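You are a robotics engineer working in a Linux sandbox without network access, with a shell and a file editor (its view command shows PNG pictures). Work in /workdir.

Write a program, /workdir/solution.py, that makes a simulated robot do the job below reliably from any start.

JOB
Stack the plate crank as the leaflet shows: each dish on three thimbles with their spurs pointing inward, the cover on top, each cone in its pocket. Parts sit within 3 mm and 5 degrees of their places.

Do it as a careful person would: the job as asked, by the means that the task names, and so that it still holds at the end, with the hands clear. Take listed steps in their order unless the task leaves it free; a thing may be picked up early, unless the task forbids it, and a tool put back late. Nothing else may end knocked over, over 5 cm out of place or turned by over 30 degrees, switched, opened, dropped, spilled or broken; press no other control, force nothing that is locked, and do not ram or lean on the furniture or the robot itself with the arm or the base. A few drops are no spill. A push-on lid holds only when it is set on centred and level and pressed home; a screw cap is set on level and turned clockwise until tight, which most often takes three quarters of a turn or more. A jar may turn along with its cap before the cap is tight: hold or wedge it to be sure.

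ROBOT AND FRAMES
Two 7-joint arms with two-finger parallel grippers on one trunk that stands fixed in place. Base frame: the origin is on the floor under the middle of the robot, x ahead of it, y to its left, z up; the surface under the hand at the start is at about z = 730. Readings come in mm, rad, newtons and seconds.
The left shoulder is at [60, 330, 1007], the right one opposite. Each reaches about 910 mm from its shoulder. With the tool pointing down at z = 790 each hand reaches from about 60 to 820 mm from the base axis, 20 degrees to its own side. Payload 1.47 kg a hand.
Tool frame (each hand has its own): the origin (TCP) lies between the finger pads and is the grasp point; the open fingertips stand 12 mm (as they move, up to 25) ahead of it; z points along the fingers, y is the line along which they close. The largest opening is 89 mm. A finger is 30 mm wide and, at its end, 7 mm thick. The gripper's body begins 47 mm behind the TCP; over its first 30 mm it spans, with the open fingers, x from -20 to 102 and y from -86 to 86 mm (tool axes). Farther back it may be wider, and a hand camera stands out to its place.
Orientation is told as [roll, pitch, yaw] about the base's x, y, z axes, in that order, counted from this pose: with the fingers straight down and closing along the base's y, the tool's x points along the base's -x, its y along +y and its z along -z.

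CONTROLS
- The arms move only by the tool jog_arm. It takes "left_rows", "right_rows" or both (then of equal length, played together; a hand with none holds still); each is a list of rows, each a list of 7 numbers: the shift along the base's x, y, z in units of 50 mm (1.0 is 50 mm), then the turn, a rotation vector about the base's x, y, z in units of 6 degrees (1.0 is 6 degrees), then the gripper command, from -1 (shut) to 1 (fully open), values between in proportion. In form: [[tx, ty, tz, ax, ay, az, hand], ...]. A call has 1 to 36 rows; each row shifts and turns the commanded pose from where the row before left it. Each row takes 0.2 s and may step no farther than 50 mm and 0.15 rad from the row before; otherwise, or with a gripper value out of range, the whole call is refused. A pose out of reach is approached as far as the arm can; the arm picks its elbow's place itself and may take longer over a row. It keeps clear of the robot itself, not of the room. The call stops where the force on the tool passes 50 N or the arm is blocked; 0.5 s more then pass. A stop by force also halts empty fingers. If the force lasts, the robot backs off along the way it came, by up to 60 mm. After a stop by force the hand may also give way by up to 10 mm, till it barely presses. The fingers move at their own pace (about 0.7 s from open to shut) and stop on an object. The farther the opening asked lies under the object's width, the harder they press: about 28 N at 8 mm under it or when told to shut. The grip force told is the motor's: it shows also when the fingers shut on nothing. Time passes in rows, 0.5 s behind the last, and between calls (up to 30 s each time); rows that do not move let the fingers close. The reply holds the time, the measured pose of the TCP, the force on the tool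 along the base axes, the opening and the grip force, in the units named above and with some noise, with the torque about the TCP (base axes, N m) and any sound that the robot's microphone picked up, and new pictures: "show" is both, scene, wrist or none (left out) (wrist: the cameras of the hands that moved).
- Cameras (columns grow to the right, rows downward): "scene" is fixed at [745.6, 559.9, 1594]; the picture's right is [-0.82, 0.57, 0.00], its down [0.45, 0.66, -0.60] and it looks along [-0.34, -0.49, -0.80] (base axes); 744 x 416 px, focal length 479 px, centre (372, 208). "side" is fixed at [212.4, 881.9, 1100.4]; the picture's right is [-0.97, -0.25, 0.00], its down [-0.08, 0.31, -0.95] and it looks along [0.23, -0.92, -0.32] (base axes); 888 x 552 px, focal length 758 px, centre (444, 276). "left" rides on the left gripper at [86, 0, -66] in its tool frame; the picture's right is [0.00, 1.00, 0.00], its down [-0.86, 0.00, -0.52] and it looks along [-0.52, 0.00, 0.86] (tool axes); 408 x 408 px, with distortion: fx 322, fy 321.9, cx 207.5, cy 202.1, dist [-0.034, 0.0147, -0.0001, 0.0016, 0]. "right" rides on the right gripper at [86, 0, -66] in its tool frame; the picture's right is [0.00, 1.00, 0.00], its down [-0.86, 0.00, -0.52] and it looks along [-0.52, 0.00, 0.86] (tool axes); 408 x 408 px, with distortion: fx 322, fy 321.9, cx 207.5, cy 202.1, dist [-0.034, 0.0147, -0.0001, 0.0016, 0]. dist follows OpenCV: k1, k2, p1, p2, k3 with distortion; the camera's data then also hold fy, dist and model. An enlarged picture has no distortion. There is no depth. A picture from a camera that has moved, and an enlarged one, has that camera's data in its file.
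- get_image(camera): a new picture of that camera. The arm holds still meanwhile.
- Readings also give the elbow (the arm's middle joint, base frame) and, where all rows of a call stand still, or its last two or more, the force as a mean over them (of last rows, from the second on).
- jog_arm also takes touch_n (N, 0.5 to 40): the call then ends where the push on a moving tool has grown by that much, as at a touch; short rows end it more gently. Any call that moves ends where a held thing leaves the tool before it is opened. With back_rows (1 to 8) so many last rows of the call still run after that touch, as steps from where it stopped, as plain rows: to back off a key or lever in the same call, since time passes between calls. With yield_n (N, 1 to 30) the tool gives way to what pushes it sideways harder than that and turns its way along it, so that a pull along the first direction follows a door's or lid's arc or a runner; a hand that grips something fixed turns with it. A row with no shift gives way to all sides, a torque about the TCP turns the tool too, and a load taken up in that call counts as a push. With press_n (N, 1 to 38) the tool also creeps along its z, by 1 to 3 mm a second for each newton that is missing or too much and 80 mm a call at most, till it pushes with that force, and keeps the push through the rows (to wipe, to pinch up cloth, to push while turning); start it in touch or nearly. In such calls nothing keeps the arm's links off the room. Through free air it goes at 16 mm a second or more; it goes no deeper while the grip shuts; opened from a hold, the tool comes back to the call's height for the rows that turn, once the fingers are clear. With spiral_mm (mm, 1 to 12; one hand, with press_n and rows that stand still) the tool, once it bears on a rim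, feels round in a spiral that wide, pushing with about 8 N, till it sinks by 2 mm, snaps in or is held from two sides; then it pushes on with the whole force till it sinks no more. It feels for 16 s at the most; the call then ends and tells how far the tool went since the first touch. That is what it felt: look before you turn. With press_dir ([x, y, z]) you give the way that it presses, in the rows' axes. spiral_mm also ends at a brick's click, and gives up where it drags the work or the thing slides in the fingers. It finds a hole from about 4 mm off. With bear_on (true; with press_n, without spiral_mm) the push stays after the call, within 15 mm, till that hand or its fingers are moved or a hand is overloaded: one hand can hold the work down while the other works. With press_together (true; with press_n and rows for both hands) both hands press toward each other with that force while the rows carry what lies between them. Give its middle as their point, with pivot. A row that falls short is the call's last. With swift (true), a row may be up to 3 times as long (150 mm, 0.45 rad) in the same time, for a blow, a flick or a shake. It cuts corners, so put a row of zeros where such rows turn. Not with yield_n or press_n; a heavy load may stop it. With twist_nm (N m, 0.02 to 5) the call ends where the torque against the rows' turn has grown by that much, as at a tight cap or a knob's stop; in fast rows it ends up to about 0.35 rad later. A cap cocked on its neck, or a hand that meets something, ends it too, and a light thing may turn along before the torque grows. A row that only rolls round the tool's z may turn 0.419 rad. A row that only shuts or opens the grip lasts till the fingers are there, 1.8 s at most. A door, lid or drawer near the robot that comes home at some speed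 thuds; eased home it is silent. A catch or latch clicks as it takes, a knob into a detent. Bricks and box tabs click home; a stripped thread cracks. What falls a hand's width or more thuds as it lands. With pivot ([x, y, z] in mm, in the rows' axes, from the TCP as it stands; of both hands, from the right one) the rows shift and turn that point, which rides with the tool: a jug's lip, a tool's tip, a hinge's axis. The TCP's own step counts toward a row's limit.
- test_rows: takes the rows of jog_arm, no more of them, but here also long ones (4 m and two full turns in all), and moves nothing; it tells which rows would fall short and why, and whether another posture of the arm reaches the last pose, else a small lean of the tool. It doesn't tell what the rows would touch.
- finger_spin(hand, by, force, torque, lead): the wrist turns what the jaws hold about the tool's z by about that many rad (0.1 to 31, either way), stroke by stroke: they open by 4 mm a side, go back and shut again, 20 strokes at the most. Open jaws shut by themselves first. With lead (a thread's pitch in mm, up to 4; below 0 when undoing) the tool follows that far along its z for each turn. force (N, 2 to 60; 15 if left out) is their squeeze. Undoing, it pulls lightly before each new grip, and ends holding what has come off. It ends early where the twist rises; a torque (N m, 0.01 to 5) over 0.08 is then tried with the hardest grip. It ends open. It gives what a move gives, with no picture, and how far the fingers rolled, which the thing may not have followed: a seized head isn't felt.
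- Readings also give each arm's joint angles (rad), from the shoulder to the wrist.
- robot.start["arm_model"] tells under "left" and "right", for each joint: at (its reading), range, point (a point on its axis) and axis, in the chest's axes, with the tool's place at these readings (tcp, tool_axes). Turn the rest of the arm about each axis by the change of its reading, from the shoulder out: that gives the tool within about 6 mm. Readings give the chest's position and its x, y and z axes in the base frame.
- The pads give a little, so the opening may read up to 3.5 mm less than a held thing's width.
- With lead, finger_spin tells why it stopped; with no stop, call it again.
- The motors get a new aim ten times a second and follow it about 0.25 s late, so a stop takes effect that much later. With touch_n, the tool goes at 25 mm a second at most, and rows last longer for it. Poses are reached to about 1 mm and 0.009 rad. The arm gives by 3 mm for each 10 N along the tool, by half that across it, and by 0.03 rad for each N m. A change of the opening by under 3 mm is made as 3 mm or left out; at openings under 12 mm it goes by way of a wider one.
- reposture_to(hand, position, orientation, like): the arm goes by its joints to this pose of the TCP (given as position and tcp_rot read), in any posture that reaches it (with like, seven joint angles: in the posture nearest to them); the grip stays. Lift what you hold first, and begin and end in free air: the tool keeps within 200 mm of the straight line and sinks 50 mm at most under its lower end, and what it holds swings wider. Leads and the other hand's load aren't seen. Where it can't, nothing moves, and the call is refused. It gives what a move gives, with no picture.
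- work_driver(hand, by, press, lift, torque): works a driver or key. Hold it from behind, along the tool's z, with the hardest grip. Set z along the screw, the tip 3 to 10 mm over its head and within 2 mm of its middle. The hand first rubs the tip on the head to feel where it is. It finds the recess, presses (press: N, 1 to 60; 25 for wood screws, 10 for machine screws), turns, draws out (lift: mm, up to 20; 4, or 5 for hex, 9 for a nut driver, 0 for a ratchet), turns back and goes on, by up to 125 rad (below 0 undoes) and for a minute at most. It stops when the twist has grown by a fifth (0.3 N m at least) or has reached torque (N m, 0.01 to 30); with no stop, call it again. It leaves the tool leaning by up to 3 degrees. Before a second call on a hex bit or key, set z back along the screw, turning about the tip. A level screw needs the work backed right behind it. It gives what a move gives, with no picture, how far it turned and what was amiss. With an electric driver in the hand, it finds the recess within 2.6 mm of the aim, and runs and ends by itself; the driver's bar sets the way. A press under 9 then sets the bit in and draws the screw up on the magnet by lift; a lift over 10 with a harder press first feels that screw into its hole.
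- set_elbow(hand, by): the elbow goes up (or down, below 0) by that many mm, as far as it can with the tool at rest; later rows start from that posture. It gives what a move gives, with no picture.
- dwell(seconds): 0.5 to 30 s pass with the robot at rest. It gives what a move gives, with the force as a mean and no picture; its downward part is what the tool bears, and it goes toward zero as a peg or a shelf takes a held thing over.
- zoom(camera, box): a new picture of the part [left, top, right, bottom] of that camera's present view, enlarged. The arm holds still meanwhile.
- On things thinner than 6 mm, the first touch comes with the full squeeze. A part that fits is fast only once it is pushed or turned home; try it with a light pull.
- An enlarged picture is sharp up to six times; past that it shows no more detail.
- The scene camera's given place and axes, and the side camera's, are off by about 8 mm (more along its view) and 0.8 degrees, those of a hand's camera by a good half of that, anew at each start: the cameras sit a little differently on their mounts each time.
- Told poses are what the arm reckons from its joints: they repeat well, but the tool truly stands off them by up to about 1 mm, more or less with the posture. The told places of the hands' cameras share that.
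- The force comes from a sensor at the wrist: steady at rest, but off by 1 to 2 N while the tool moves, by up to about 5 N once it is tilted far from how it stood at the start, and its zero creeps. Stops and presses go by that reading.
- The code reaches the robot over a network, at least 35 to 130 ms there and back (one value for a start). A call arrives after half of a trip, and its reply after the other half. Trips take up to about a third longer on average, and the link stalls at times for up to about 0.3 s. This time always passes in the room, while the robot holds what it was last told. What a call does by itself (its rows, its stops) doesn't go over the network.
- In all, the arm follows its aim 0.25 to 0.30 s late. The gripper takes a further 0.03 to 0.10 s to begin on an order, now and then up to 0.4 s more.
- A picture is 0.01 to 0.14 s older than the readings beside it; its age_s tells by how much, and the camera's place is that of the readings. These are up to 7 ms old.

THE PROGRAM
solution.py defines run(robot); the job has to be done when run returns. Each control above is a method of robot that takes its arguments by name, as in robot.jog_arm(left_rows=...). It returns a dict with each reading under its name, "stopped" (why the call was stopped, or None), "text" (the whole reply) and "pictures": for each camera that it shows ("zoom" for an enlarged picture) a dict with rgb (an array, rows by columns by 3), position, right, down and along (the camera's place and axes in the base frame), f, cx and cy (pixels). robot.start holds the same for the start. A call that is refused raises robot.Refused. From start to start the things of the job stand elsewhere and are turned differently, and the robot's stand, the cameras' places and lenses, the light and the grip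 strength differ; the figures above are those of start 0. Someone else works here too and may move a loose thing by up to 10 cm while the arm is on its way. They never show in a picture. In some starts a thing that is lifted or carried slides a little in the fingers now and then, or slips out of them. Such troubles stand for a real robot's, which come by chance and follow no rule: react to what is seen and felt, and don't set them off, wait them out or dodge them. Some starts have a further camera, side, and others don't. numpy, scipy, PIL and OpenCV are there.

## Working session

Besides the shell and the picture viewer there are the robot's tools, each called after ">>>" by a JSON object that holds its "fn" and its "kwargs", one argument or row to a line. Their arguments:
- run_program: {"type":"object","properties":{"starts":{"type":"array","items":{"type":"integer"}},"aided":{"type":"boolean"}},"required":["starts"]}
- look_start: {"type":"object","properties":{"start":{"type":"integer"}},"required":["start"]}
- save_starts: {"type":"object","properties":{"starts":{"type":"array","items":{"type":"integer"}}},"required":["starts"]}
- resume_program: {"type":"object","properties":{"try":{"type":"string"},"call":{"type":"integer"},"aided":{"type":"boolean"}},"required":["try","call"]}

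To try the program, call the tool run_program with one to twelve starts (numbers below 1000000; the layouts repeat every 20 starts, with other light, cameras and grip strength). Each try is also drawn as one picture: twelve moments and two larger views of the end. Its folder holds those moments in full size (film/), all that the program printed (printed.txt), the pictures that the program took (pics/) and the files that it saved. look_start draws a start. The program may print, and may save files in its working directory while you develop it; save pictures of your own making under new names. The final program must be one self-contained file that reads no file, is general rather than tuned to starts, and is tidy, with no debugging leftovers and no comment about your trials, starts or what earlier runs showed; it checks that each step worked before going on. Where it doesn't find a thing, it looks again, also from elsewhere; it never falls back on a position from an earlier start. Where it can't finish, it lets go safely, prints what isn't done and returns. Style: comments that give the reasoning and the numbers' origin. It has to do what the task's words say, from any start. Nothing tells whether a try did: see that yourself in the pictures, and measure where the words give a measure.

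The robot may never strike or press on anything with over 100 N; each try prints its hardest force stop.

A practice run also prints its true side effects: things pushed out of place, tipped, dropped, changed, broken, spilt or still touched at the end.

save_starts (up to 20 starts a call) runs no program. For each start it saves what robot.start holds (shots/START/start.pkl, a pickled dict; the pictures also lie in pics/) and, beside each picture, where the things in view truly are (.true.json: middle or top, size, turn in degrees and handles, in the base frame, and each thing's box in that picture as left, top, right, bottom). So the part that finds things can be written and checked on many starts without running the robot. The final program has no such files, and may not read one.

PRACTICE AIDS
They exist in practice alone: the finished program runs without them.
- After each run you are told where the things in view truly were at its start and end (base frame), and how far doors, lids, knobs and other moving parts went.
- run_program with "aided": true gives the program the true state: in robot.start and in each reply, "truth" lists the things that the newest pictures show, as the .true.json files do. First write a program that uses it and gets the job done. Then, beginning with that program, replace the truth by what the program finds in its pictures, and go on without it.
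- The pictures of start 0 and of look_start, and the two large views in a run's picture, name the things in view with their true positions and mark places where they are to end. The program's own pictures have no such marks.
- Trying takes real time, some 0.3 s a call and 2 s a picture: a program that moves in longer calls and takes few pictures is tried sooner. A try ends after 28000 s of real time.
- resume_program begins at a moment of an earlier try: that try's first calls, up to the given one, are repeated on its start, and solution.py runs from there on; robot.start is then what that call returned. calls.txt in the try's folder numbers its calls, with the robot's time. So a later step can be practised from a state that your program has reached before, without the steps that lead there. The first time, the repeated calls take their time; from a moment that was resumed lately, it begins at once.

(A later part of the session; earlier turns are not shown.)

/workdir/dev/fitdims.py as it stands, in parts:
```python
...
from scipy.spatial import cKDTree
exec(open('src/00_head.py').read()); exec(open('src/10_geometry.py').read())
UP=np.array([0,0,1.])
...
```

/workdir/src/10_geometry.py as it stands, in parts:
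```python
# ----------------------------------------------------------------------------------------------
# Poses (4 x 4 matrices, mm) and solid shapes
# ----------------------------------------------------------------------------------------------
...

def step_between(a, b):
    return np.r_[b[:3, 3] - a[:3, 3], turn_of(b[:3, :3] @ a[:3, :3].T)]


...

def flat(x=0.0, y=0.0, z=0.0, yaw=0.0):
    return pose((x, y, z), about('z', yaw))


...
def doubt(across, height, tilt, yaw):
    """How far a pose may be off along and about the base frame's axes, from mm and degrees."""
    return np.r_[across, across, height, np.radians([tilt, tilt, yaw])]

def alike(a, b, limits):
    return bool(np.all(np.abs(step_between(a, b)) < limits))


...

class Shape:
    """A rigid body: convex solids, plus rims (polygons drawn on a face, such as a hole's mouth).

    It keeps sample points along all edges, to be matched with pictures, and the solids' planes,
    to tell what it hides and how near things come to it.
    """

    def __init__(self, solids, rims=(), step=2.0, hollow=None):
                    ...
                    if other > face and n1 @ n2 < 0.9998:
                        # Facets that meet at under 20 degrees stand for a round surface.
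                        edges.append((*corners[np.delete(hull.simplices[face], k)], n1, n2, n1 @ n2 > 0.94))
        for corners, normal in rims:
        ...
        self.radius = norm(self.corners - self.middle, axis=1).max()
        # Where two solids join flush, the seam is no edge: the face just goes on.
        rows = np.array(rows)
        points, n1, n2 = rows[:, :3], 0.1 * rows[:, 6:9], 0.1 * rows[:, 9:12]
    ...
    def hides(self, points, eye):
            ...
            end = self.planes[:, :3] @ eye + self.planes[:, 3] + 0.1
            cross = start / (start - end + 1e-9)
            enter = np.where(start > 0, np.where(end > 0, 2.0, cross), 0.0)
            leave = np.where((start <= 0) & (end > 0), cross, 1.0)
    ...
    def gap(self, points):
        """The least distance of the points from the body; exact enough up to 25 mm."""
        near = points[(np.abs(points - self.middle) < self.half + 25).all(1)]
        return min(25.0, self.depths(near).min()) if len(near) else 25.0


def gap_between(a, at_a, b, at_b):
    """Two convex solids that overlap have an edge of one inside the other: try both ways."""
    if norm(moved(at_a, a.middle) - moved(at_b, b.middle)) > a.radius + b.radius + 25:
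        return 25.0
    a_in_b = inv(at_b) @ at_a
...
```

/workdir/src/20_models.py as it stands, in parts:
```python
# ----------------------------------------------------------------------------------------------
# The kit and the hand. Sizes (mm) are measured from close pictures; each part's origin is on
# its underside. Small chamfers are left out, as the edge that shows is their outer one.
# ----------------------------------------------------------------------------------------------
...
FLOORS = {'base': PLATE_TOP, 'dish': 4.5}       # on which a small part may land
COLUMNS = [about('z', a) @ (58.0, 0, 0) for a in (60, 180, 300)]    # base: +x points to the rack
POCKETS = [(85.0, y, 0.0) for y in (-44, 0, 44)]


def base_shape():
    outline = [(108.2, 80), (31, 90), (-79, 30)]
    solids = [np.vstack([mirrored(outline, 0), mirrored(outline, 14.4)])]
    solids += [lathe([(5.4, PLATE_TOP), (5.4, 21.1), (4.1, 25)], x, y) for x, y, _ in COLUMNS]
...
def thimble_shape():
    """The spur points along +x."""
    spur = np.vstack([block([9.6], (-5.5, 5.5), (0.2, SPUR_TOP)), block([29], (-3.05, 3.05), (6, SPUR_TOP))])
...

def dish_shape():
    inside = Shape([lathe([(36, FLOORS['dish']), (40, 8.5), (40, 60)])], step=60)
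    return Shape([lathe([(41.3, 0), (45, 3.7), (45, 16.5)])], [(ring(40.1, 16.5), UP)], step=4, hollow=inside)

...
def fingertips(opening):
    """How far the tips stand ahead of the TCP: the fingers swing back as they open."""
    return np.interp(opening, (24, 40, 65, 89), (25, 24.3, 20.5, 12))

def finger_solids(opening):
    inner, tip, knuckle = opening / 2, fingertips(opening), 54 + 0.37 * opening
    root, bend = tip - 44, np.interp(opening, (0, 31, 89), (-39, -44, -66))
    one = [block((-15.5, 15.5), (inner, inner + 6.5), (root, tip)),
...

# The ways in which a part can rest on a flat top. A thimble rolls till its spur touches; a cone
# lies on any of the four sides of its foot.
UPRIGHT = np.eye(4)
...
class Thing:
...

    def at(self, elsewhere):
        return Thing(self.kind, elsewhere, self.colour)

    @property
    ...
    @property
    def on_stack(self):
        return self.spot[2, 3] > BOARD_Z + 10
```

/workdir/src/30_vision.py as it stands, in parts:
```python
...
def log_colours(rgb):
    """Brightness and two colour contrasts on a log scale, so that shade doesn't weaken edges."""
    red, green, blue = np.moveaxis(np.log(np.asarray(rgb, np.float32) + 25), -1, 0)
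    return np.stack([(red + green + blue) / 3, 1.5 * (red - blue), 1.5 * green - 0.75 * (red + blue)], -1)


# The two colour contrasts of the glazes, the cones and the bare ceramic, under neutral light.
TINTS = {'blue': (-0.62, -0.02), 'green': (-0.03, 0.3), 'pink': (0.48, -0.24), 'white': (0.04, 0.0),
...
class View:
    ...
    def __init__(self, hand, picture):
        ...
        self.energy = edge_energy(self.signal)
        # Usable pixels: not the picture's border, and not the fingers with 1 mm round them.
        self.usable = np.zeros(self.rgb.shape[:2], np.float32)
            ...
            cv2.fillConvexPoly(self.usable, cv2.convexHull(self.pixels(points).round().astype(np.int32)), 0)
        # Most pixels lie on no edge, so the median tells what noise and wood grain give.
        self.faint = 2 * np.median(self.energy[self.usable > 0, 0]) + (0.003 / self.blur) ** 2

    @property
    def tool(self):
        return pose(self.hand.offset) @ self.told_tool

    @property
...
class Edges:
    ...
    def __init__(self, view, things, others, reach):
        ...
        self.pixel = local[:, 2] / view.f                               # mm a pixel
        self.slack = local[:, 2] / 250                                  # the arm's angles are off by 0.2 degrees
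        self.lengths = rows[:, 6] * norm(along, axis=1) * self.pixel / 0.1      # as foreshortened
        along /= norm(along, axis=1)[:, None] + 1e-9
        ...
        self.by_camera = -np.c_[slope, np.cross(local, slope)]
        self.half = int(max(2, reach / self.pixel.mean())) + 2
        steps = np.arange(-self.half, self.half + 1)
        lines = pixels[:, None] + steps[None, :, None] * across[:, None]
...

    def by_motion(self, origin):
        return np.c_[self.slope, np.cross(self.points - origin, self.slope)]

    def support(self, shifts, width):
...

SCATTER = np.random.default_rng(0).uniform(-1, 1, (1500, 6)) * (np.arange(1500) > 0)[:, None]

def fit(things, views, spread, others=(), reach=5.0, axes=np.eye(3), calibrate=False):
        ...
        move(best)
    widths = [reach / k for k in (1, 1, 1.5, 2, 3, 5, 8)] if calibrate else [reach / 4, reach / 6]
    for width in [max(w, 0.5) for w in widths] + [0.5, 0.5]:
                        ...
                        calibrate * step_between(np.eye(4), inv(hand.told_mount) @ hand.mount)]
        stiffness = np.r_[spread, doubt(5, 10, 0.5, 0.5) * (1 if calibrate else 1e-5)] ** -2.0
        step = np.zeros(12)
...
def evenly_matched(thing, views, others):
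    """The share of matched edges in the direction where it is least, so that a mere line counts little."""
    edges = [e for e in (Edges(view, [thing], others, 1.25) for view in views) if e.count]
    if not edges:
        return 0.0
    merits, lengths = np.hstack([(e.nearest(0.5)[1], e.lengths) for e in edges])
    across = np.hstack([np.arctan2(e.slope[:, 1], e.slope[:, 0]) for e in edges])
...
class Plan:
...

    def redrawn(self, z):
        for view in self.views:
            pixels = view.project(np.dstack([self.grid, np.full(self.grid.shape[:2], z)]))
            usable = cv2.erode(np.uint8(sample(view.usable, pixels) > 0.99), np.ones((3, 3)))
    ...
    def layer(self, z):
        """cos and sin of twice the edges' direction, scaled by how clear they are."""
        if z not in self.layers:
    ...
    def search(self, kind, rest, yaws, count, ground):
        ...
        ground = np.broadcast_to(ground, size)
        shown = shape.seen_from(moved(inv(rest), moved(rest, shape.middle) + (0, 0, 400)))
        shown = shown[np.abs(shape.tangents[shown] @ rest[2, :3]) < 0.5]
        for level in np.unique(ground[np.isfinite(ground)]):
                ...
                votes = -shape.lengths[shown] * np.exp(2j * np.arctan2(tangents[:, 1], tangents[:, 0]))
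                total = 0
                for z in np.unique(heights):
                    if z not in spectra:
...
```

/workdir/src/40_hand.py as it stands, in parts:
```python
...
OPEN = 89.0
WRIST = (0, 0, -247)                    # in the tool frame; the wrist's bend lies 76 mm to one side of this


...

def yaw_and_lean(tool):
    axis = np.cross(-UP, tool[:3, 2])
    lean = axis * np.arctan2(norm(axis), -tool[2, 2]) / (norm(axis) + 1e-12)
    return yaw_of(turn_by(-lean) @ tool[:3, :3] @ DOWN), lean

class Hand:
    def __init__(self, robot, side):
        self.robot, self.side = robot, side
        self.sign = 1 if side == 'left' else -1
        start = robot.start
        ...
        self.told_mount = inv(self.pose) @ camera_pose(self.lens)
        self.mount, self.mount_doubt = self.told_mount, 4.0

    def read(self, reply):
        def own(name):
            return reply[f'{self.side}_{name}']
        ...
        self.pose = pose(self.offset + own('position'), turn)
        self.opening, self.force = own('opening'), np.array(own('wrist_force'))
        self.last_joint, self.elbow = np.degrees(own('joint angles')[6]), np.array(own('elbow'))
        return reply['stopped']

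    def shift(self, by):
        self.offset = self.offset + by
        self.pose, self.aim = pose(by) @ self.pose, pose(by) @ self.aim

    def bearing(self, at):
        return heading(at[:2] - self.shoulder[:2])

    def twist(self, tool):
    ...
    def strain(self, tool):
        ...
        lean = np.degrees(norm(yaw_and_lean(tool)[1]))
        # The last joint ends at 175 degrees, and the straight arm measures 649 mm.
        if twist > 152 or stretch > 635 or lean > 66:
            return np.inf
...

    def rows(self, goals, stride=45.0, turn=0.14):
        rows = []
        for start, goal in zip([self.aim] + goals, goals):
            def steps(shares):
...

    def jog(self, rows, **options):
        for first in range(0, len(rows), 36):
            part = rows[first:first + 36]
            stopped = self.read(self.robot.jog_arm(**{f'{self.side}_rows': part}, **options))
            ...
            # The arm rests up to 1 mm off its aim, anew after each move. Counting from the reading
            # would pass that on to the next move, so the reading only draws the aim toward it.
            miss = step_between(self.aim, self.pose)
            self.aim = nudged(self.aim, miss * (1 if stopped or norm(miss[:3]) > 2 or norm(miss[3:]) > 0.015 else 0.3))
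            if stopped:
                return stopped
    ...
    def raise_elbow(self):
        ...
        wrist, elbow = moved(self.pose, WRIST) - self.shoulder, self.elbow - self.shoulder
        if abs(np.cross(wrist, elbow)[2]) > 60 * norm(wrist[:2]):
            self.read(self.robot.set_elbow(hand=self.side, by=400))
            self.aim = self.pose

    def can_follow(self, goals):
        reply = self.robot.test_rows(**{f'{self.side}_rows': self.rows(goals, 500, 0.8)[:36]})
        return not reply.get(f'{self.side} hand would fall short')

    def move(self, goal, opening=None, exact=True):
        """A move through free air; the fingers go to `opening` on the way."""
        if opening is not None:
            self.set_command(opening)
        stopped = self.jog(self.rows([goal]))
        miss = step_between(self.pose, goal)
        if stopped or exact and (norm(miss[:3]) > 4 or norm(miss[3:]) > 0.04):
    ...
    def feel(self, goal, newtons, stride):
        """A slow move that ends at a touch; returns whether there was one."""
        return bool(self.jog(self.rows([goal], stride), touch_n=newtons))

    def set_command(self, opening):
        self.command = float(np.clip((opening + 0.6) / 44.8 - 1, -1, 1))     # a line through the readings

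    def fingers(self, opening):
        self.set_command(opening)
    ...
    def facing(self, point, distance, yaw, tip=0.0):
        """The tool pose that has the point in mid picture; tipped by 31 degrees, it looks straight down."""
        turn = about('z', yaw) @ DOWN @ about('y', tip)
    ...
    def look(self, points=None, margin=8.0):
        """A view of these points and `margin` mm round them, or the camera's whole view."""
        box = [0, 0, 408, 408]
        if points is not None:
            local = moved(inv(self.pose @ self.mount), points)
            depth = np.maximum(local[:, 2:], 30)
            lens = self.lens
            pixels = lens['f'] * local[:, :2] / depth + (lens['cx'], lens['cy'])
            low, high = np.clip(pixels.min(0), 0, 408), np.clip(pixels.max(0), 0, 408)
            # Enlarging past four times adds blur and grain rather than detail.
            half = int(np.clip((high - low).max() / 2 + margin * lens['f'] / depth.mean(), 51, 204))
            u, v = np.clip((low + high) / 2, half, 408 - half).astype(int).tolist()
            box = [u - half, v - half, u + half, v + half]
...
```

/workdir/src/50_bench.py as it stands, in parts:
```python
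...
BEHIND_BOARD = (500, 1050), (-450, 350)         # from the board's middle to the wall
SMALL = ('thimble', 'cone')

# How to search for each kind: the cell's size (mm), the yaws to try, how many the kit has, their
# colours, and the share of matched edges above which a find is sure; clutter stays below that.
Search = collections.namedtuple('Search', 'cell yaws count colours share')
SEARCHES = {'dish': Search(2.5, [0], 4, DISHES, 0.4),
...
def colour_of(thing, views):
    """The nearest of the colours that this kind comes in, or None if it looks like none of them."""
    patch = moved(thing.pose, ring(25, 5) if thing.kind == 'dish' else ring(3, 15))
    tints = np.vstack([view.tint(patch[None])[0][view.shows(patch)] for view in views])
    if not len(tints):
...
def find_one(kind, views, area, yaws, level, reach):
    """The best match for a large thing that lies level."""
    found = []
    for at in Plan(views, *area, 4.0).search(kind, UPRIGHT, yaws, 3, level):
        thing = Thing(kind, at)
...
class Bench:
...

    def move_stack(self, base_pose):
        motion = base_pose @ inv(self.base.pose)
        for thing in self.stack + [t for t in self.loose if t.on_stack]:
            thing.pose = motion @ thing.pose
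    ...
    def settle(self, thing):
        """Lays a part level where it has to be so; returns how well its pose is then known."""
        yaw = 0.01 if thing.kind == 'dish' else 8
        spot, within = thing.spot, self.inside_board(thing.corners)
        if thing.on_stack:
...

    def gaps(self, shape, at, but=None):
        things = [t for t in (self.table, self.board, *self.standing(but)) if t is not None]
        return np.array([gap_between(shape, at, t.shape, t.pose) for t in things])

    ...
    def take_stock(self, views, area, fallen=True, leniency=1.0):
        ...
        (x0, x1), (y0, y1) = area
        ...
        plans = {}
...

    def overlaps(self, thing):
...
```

```bash
cd /workdir && cp -r src /tmp/src_functional && python3 - <<'E'
exec(open('dev/sub.py').read())
s=open('src/00_head.py').read()
open('src/00_head.py','w').write('''"""Stacks the plate crank in the order of its leaflet: four tiers of three thimbles and a dish,
then the cover, then the three cones.

First each hand sweeps its side of the table with its own camera, and ties that camera and its
fingertips to the crank's base. Things are found by matching the edges of solid models with the
edges in the pictures. Then each step goes like this:

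1. Choose a hand and a grasp that have room both where the part lies and where it goes. If there
   is none, or the part has fallen over, first stand it in a free spot.
2. Measure the part again from close by, as someone may have moved it, and pick it up.
3. Above its place, measure the part in the fingers and the stack in one picture. The errors of
   arm and camera are then the same for both, and drop out.
4. Lower it till it rests, let go, and check in another picture that it sits within the limits.

A step that fails is tried again, by preference with another grasp.

Lengths are in mm and angles in degrees, except in rotation vectors. Poses are 4 x 4 matrices in
the robot's frame unless another is named; "the base" always means the crank's base plate.
"""

'''+s+'\n')

# ---- geometry
sub('10','# Poses (4 x 4 matrices, mm) and solid shapes','# Poses and solid shapes')
sub('10','''def step_between(a, b):
''','''def step_between(a, b):
    """The step that nudges pose a into pose b."""
''')
sub('10','''def flat(x=0.0, y=0.0, z=0.0, yaw=0.0):
''','''def flat(x=0.0, y=0.0, z=0.0, yaw=0.0):
    """A level pose."""
''')
sub('10',"along and about the base frame's axes","along and about the x, y and z axes")
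sub('10','''def alike(a, b, limits):
''','''def alike(a, b, limits):
    """Whether two poses differ by less than these limits (see doubt)."""
''')
sub('10','''class Shape:
    """A rigid body: convex solids, plus rims (polygons drawn on a face, such as a hole's mouth).

    It keeps sample points along all edges, to be matched with pictures, and the solids' planes,
    to tell what it hides and how near things come to it.
    """
''','''FAR = 25.0      # a wider gap changes no decision, so it isn't worked out


class Shape:
    """A rigid body: convex solids, plus rims (polygons drawn on a face, such as a hole's mouth).

    It keeps sample points every `step` mm along all edges, to be matched with pictures, and the
    solids' planes, to tell what it hides and how near things come to it. A `hollow` is a shape
    that is cut out of it, where other things have room.
    """
''')
sub('10','''                        # Facets that meet at under 20 degrees stand for a round surface.
''','''                        # Facets that meet at under 1 degree are one face; at under 20, a round one.
''')
sub('10','''        # Where two solids join flush, the seam is no edge: the face just goes on.
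''','''        # Where two solids join flush, the seam is no edge: 0.1 mm past it the face just goes on.
''')
sub('10','''        """The least distance of the points from the body; exact enough up to 25 mm."""
        near = points[(np.abs(points - self.middle) < self.half + 25).all(1)]
        return min(25.0, self.depths(near).min()) if len(near) else 25.0
''','''        """The least distance of the points from the body."""
        near = points[(np.abs(points - self.middle) < self.half + FAR).all(1)]
        return min(FAR, self.depths(near).min()) if len(near) else FAR
''')
sub('10','''b.radius + 25:
        return 25.0''','''b.radius + FAR:
        return FAR''')
sub('10','''            cross = start / (start - end + 1e-9)
''','''            # A ray is inside a convex solid from the last plane it enters to the first it leaves.
            cross = start / (start - end + 1e-9)
''')

# ---- models
sub('20','''# The kit and the hand. Sizes (mm) are measured from close pictures; each part's origin is on
# its underside. Small chamfers are left out, as the edge that shows is their outer one.''',
'''# The kit and the hand. Sizes are measured in close pictures of them; each part's origin is on
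# its underside. Small chamfers are left out, as the edge that shows is their outer one.''')
sub('20','''COLUMNS = [about('z', a) @ (58.0, 0, 0) for a in (60, 180, 300)]    # base: +x points to the rack
''','''# In the base's frame, whose origin is under the stack's middle and whose +x points to the rack:
COLUMNS = [about('z', a) @ (58.0, 0, 0) for a in (60, 180, 300)]
''')
sub('20','''def base_shape():
''','''def base_shape():
    """A six-sided plate with three pegs for the thimbles, and a rack with three pockets."""
''')
sub('20','''    """The spur points along +x."""''','''    """A drum with a peg on top and a spur that points along +x."""''')
sub('20','''def dish_shape():
''','''def dish_shape():
    """Round, with a 5 mm wall."""
''')
sub('20','''    """How far the tips stand ahead of the TCP: the fingers swing back as they open."""''',
'''    """How far the tips stand ahead of the TCP: the fingers swing back from 25 to 12 mm as they open."""''')
sub('20','''def finger_solids(opening):
''','''def finger_solids(opening):
    """Each finger's pad, the rib behind it, and its inner and outer link, in the tool frame."""
''')
sub('20','''# The ways in which a part can rest on a flat top. A thimble rolls till its spur touches; a cone
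# lies on any of the four sides of its foot.''','''# The ways in which a part can rest on a flat top; the angles follow from the sizes above. A thimble
# rolls till its spur touches, and a cone lies on any of the four sides of its foot.''')
sub('20','''    def at(self, elsewhere):
''','''    def at(self, elsewhere):
        """A copy in another pose."""
''')
sub('20','''    def on_stack(self):
''','''    def on_stack(self):
        """The lowest place on the stack, the base's top, is 16 mm above the board."""
''')

# ---- vision
sub('30','''    """Brightness and two colour contrasts on a log scale, so that shade doesn't weaken edges."""
''','''    """Brightness and two colour contrasts on a log scale, so that shade doesn't weaken edges.

    Adding a tenth of the range first keeps the grain of dark areas from being blown up.
    """
''')
sub('30','''# The two colour contrasts of the glazes, the cones and the bare ceramic, under neutral light.''',
'''# The two colour contrasts of the glazes, the cones and the bare ceramic, read off pictures of them.''')
sub('30','''        # Usable pixels: not the picture's border, and not the fingers with 1 mm round them.''',
'''        # Usable pixels: not the picture's border, and not the fingers with a margin round them.''')
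sub('30','''        # Most pixels lie on no edge, so the median tells what noise and wood grain give.
''','''        # Most pixels lie on no edge, so the median tells what noise and wood grain give. The
        # second term is half a grey level, the least that a picture without noise resolves.
''')
sub('30','''    def tool(self):
''','''    def tool(self):
        """Worked out anew each time, so that a later calibration corrects earlier views too."""
''')
sub('30','''        self.slack = local[:, 2] / 250                                  # the arm's angles are off by 0.2 degrees
''','''        self.slack = local[:, 2] / 250                                  # mm that 0.2 degrees at the arm make
''')
sub('30','''        self.half = int(max(2, reach / self.pixel.mean())) + 2
''','''        # Along a short line across each sample, look for peaks of the gradient in that direction.
        self.half = int(max(2, reach / self.pixel.mean())) + 2
''')
sub('30','''        self.offsets = (steps[1:-1] + peak * 0.5 * (before - after) / (before - 2 * here + after - 1e-9)) \\
            * self.pixel[:, None]
''','''        vertex = 0.5 * (before - after) / (before - 2 * here + after - 1e-9)    # of a parabola through the peak
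        self.offsets = (steps[1:-1] + peak * vertex) * self.pixel[:, None]
''')
sub('30','''    def by_motion(self, origin):
''','''    def by_motion(self, origin):
        """How far each edge moves across itself as the things shift, or turn about this origin."""
''')
sub('30','''SCATTER = np.random''','''# Trial steps that fill a box in six dimensions; the first is no step at all.
SCATTER = np.random''')
sub('30','''    widths = [reach / k''','''    # The tolerance narrows to 0.5 mm, about a pixel of the camera at its working distance.
    widths = [reach / k''')
sub('30','''        stiffness = np.r_[spread''','''        # A hand camera's told place is off by about 5 mm, more along its view, and 0.5 degrees.
        stiffness = np.r_[spread''')
sub('30','''        for _ in range(4):
            robust''','''        for _ in range(4):              # least squares, with ever less weight on edges that don't agree
            robust''')
sub('30','''    """The share of matched edges in the direction where it is least, so that a mere line counts little."""
''','''    """The share of matched edges in the direction where it is least, so that a mere line counts little.

    It is scaled down where under 100 mm of edge show, about one view of a small part.
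    """
''')
sub('30','''    def redrawn(self, z):
''','''    def redrawn(self, z):
        """Each view's signal on the cells of the plane at height z, and which of the cells it shows."""
''')
sub('30','''        """cos and sin of twice the edges' direction, scaled by how clear they are."""''',
'''        """Twice the edges' direction as a complex number; of full length well above 1.5 % contrast a cell."""''')
sub('30','''        shown = shape.seen_from(moved(inv(rest), moved(rest, shape.middle) + (0, 0, 400)))
''','''        # The pattern: the level edges that show from above, sorted into layers 4 mm apart.
        shown = shape.seen_from(moved(inv(rest), moved(rest, shape.middle) + (0, 0, 400)))
''')
sub('30','''                total = 0
''','''                total = 0               # the correlation at all cells at once, by Fourier transform
''')

# ---- hand
sub('40','''WRIST = (0, 0, -247)                    # in the tool frame; the wrist's bend lies 76 mm to one side of this
''','''# From the arm's model: this point of the tool frame is level with the wrist's bend, 76 mm beside it.
WRIST = (0, 0, -247)
''')
sub('40','''def yaw_and_lean(tool):
''','''def yaw_and_lean(tool):
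    """The reverse of tool_pose."""
''')
sub('40','''class Hand:
''','''class Hand:
    """One arm with its gripper and camera."""

''')
sub('40','''        self.mount, self.mount_doubt = self.told_mount, 4.0

    def read(self, reply):
''','''        self.mount, self.mount_doubt = self.told_mount, 4.0     # the camera in the tool frame; mm

    def read(self, reply):
        """Takes in a reply's readings; returns why the call was stopped, if it was."""
''')
sub('40','''        self.opening, self.force = own('opening'), np.array(own('wrist_force'))
''','''        self.opening = own('opening')
''')
sub('40','''    def shift(self, by):
''','''    def shift(self, by):
        """Corrects where the hand is believed to be."""
''')
sub('40','''    def bearing(self, at):
''','''    def bearing(self, at):
        """The direction from the shoulder to a point."""
''')
sub('40','''        # The last joint ends at 175 degrees, and the straight arm measures 649 mm.
''','''        # The last joint ends at 175 degrees, and the straight arm measures 649 mm; a leaning hand
        # needs the margins. Leaning farther, the gripper's body would lie on the table.
''')
sub('40','''    def rows(self, goals, stride=45.0, turn=0.14):
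''','''    def rows(self, goals, stride=45.0, turn=0.14):
        """Rows through these poses; the steps stay a little under a row's limits, 50 mm and 0.15 rad."""
''')
sub('40','''    def jog(self, rows, **options):
''','''    def jog(self, rows, **options):
        """Plays the rows, 36 a call; returns why they were stopped, if they were."""
''')
sub('40','''            # would pass that on to the next move, so the reading only draws the aim toward it.
            miss = step_between(self.aim, self.pose)
            self.aim = nudged(self.aim, miss * (1 if stopped or norm(miss[:3]) > 2 or norm(miss[3:]) > 0.015 else 0.3))
''','''            # would pass that on to the next move, so the reading only draws the aim toward it,
            # unless the arm has missed by about twice its precision.
            miss = step_between(self.aim, self.pose)
            fell_short = stopped or norm(miss[:3]) > 2 or norm(miss[3:]) > 0.015
            self.aim = nudged(self.aim, miss * (1 if fell_short else 0.3))
''')
sub('40','''        if abs(np.cross(wrist, elbow)[2]) > 60 * norm(wrist[:2]):
''','''        if abs(np.cross(wrist, elbow)[2]) > 60 * norm(wrist[:2]):       # 60 mm out of the upright plane
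''')
sub('40','''    def can_follow(self, goals):
''','''    def can_follow(self, goals):
        """Whether the arm reaches all along this way. Nothing moves, so the rows may be long."""
''')
sub('40','''        """A move through free air; the fingers go to `opening` on the way."""
''','''        """A move through free air; the fingers go to `opening` on the way.

        An `exact` one has failed if it misses by four times the arm's precision.
        """
''')
sub('40','''        """A slow move that ends at a touch; returns whether there was one."""''',
'''        """A slow move that ends at a touch; returns whether there was one.

        The force reads up to 2 N off on the way, so 3 N is the lightest touch that can be trusted.
        """''')
sub('40','''    def set_command(self, opening):
        self.command = float(np.clip((opening + 0.6) / 44.8 - 1, -1, 1))     # a line through the readings
''','''    def set_command(self, opening):
        """The opening is linear in the command, from -0.6 mm (pressed shut) to 89 mm."""
        self.command = float(np.clip((opening + 0.6) / 44.8 - 1, -1, 1))
''')
sub('40','''        """The tool pose that has the point in mid picture; tipped by 31 degrees, it looks straight down."""''',
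'''        """The tool pose that has the point in mid picture, with the hand tipped about the jaws' line."""''')
sub('40','''        """A view of these points and `margin` mm round them, or the camera's whole view."""
        box = [0, 0, 408, 408]
''','''        """A view of these points and `margin` mm round them, or the camera's whole view.

        Even that is taken as an enlarged picture, since those are free of distortion.
        """
        size = self.lens['rgb'].shape[0]
        box = [0, 0, size, size]
''')
sub('40',"np.clip(pixels.min(0), 0, 408), np.clip(pixels.max(0), 0, 408)","np.clip(pixels.min(0), 0, size), np.clip(pixels.max(0), 0, size)")
sub('40',"depth.mean(), 51, 204))","depth.mean(), size // 8, size // 2))")
sub('40',"half, 408 - half)","half, size - half)")

# ---- bench
sub('50','''SMALL = ('thimble', 'cone')
''','''SMALL = ('thimble', 'cone')                     # the parts that can fall over
''')
sub('50','''# colours, and the share of matched edges above which a find is sure; clutter stays below that.
''','''# colours, and the share of matched edges above which a find is sure. That share lies between what
# clutter gives and what the part does; it is lowest for a cone, which its colour gives away.
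''')
sub('50','''    """The nearest of the colours that this kind comes in, or None if it looks like none of them."""
    patch = moved(thing.pose, ring(25, 5) if thing.kind == 'dish' else ring(3, 15))
''','''    """The nearest of the colours that this kind comes in, or None if it looks like none of them."""
    patch = moved(thing.pose, ring(25, 5) if thing.kind == 'dish' else ring(3, 15))     # its floor, or its core
''')
sub('50','''    """The best match for a large thing that lies level."""
''','''    """The best match for a large thing that lies level, and the share of its edges that are matched.

    Any such thing shows well over 500 mm of edge; a match with less is scaled down.
    """
''')
sub('50','''    def move_stack(self, base_pose):
''','''    def move_stack(self, base_pose):
        """The base is now known to be here, and all that is on it has gone along."""
''')
sub('50','''        yaw = 0.01 if thing.kind == 'dish' else 8
''','''        yaw = 0.01 if thing.kind == 'dish' else 8       # half the search's step; a dish's yaw doesn't show
''')
sub('50','''    def gaps(self, shape, at, but=None):
''','''    def gaps(self, shape, at, but=None):
        """How far a body in this pose is from each thing."""
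''')
sub('50','''        """Finds the loose parts in this area afresh; the large ones first, as they rule out the rest."""
''','''        """Finds the loose parts in this area afresh; the large ones first, as they rule out the rest.

        With a `leniency` under 1 it also lists doubtful finds, which a close look will settle.
        """
''')
s=open('src/50_bench.py').read()
a=s.index("            found = []\n            for rest in RESTS[kind] if fallen"); b=s.index("            for share, thing in sorted(found")
s=s[:a]+'''            # Twice as many poses as parts, and some more, since clutter may outdo a part in the rough search.
            hunches = [Thing(kind, at) for rest in (RESTS[kind] if fallen else [UPRIGHT])
                       for at in plan.search(kind, rest, how.yaws, 2 * missing + 8, ground)]
            found = [(self.weigh(thing, views), thing) for thing in hunches if not self.overlaps(thing)]
'''+s[b:]
s=s.replace('''    def overlaps(self, thing):
''','''    def weigh(self, thing, views):
        """Fits a roughly found part; returns how well it matches, marked down for each mirage there."""
        rest, near = thing.rest, [t for t in self.standing() if apart(t.pose, thing.pose) < 150]
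        fit([thing], views, self.settle(thing), near, 2.5 * SEARCHES[thing.kind].cell)
        doubted = sum(t.rest is rest and norm(t.middle - thing.middle) < 12 for t in self.mirages)
        return evenly_matched(thing, views, near) * 0.6 ** doubted

    def overlaps(self, thing):
        """Whether it would be inside another thing, by more than a rough find is off."""
''')
open('src/50_bench.py','w').write(s)
sub('50','''        room = np.min([norm''','''        # 50 mm round the part suit any grasp and 10 mm a few. By the stack, the wrist needs room too.
        room = np.min([norm''')

# ---- grasps
sub('60','''# tool: the tool's pose in the part's frame; width: what the jaws then hold; opening: before that.
''','''# Costs only rank the options: 1 is a slight drawback, and 3 one that is worth a detour.
# tool: the tool's pose in the part's frame; width: what the jaws then hold; opening: before that.
''')
sub('60','''    The fingers reach down to the height `floor` and the gripped faces end at `top`. The hand may
    lean about the jaws' line, and the part may sit `slide` mm off the middle of the 31 mm pads.
''','''    The jaws come down `play` mm clear of each side. The fingers reach down to the height `floor`
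    and the gripped faces end at `top`; they have to hold at least 4 mm. The hand may lean about
    the jaws' line, and the part may sit `slide` mm off the middle of the 31 mm pads.
''')
sub('60','''            yield Grasp(cost + 3 * lost + abs(slide) / 20, pose((*point, height) - turn @ (slide, 0, 25), turn),
                        width, width + 2 * play)
''','''            tool = pose((*point, height) - turn @ (slide, 0, fingertips(0)), turn)
            yield Grasp(cost + 3 * lost + abs(slide) / 20, tool, width, width + 2 * play)
''')
sub('60','''    # its edges, 37 mm from the middle, and the outer one at 45 mm.
''','''    # its edges, 37 mm from the middle, and the outer one at 45 mm. The tips stay 3 mm over its floor.
''')
sub('60','''    for azimuth in range(0, 360, 15):
        table['cover']''','''    # The cover: by its knob, with the tips 3 mm above its arms.
    for azimuth in range(0, 360, 15):
        table['cover']''')
sub('60','''    # A cone: by its foot, of which 9.5 mm stand out of the pocket. One pad lies on a slanted side
    # (16 degrees, as it settles in the pads) and the other on the far corner, or both on the parallel sides.
''','''    # A cone: by its foot, with the tips 2 mm above the rack. One pad lies on a slanted side, which
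    # settles at 16 degrees, and the other on the far corner; or both lie on the parallel sides.
''')
sub('60','''    ways = (0, 0), (180, 0), (0, -28), (0, -35), (180, 55), (180, 62)
''','''    # Each way (azimuth, lean) has its own height on the part, at which the pads' middle crosses it.
    ways = (0, 0), (180, 0), (0, -28), (0, -35), (180, 55), (180, 62)
''')
sub('60','''    """How tight it is for a hand that comes straight down to this pose; infinite if it can't."""
    if bench.inside_board(moved(tool, WRIST)) < -170:       # the wall is 300 mm from the board
''','''    """How tight it is for a hand that comes straight down to this pose; infinite if it can't.

    The `room` needed covers a part's measured place (2 mm), the arm (1 mm) and the hand's model.
    From 14 mm on, more room is no better.
    """
    if bench.inside_board(moved(tool, WRIST)) < -170:       # the wall is 300 mm behind the board
''')
sub('60','''    `hands` and `goals` pair each with a cost of its own; `shunned` are tool poses that have failed.
''','''    `hands` and `goals` pair each with a cost of its own; `shunned` are tool poses that have failed.
    `reaches`, if given, has the last word on whether a hand can follow a list of poses.
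''')
sub('60','''        # The jaws' line has to be about level at both ends, or one finger meets the ground first.
''','''        # The jaws' line has to be within 24 degrees of level, or one finger meets the ground first.
''')
sub('60','''    def tightness(move, at):
''','''    def tightness(move, at):
        """The further cost of one end of a move."""
''')
E
tail -c 200 src/60_grasps.py | cat -A | tail -2; sed -n 1,75p src/70_job.py | head -5
```

```text
        out_of_reach[best.hand].add((id(end), id(best.grasp)))$
    return None$

# ----------------------------------------------------------------------------------------------
# The job
# ----------------------------------------------------------------------------------------------
```

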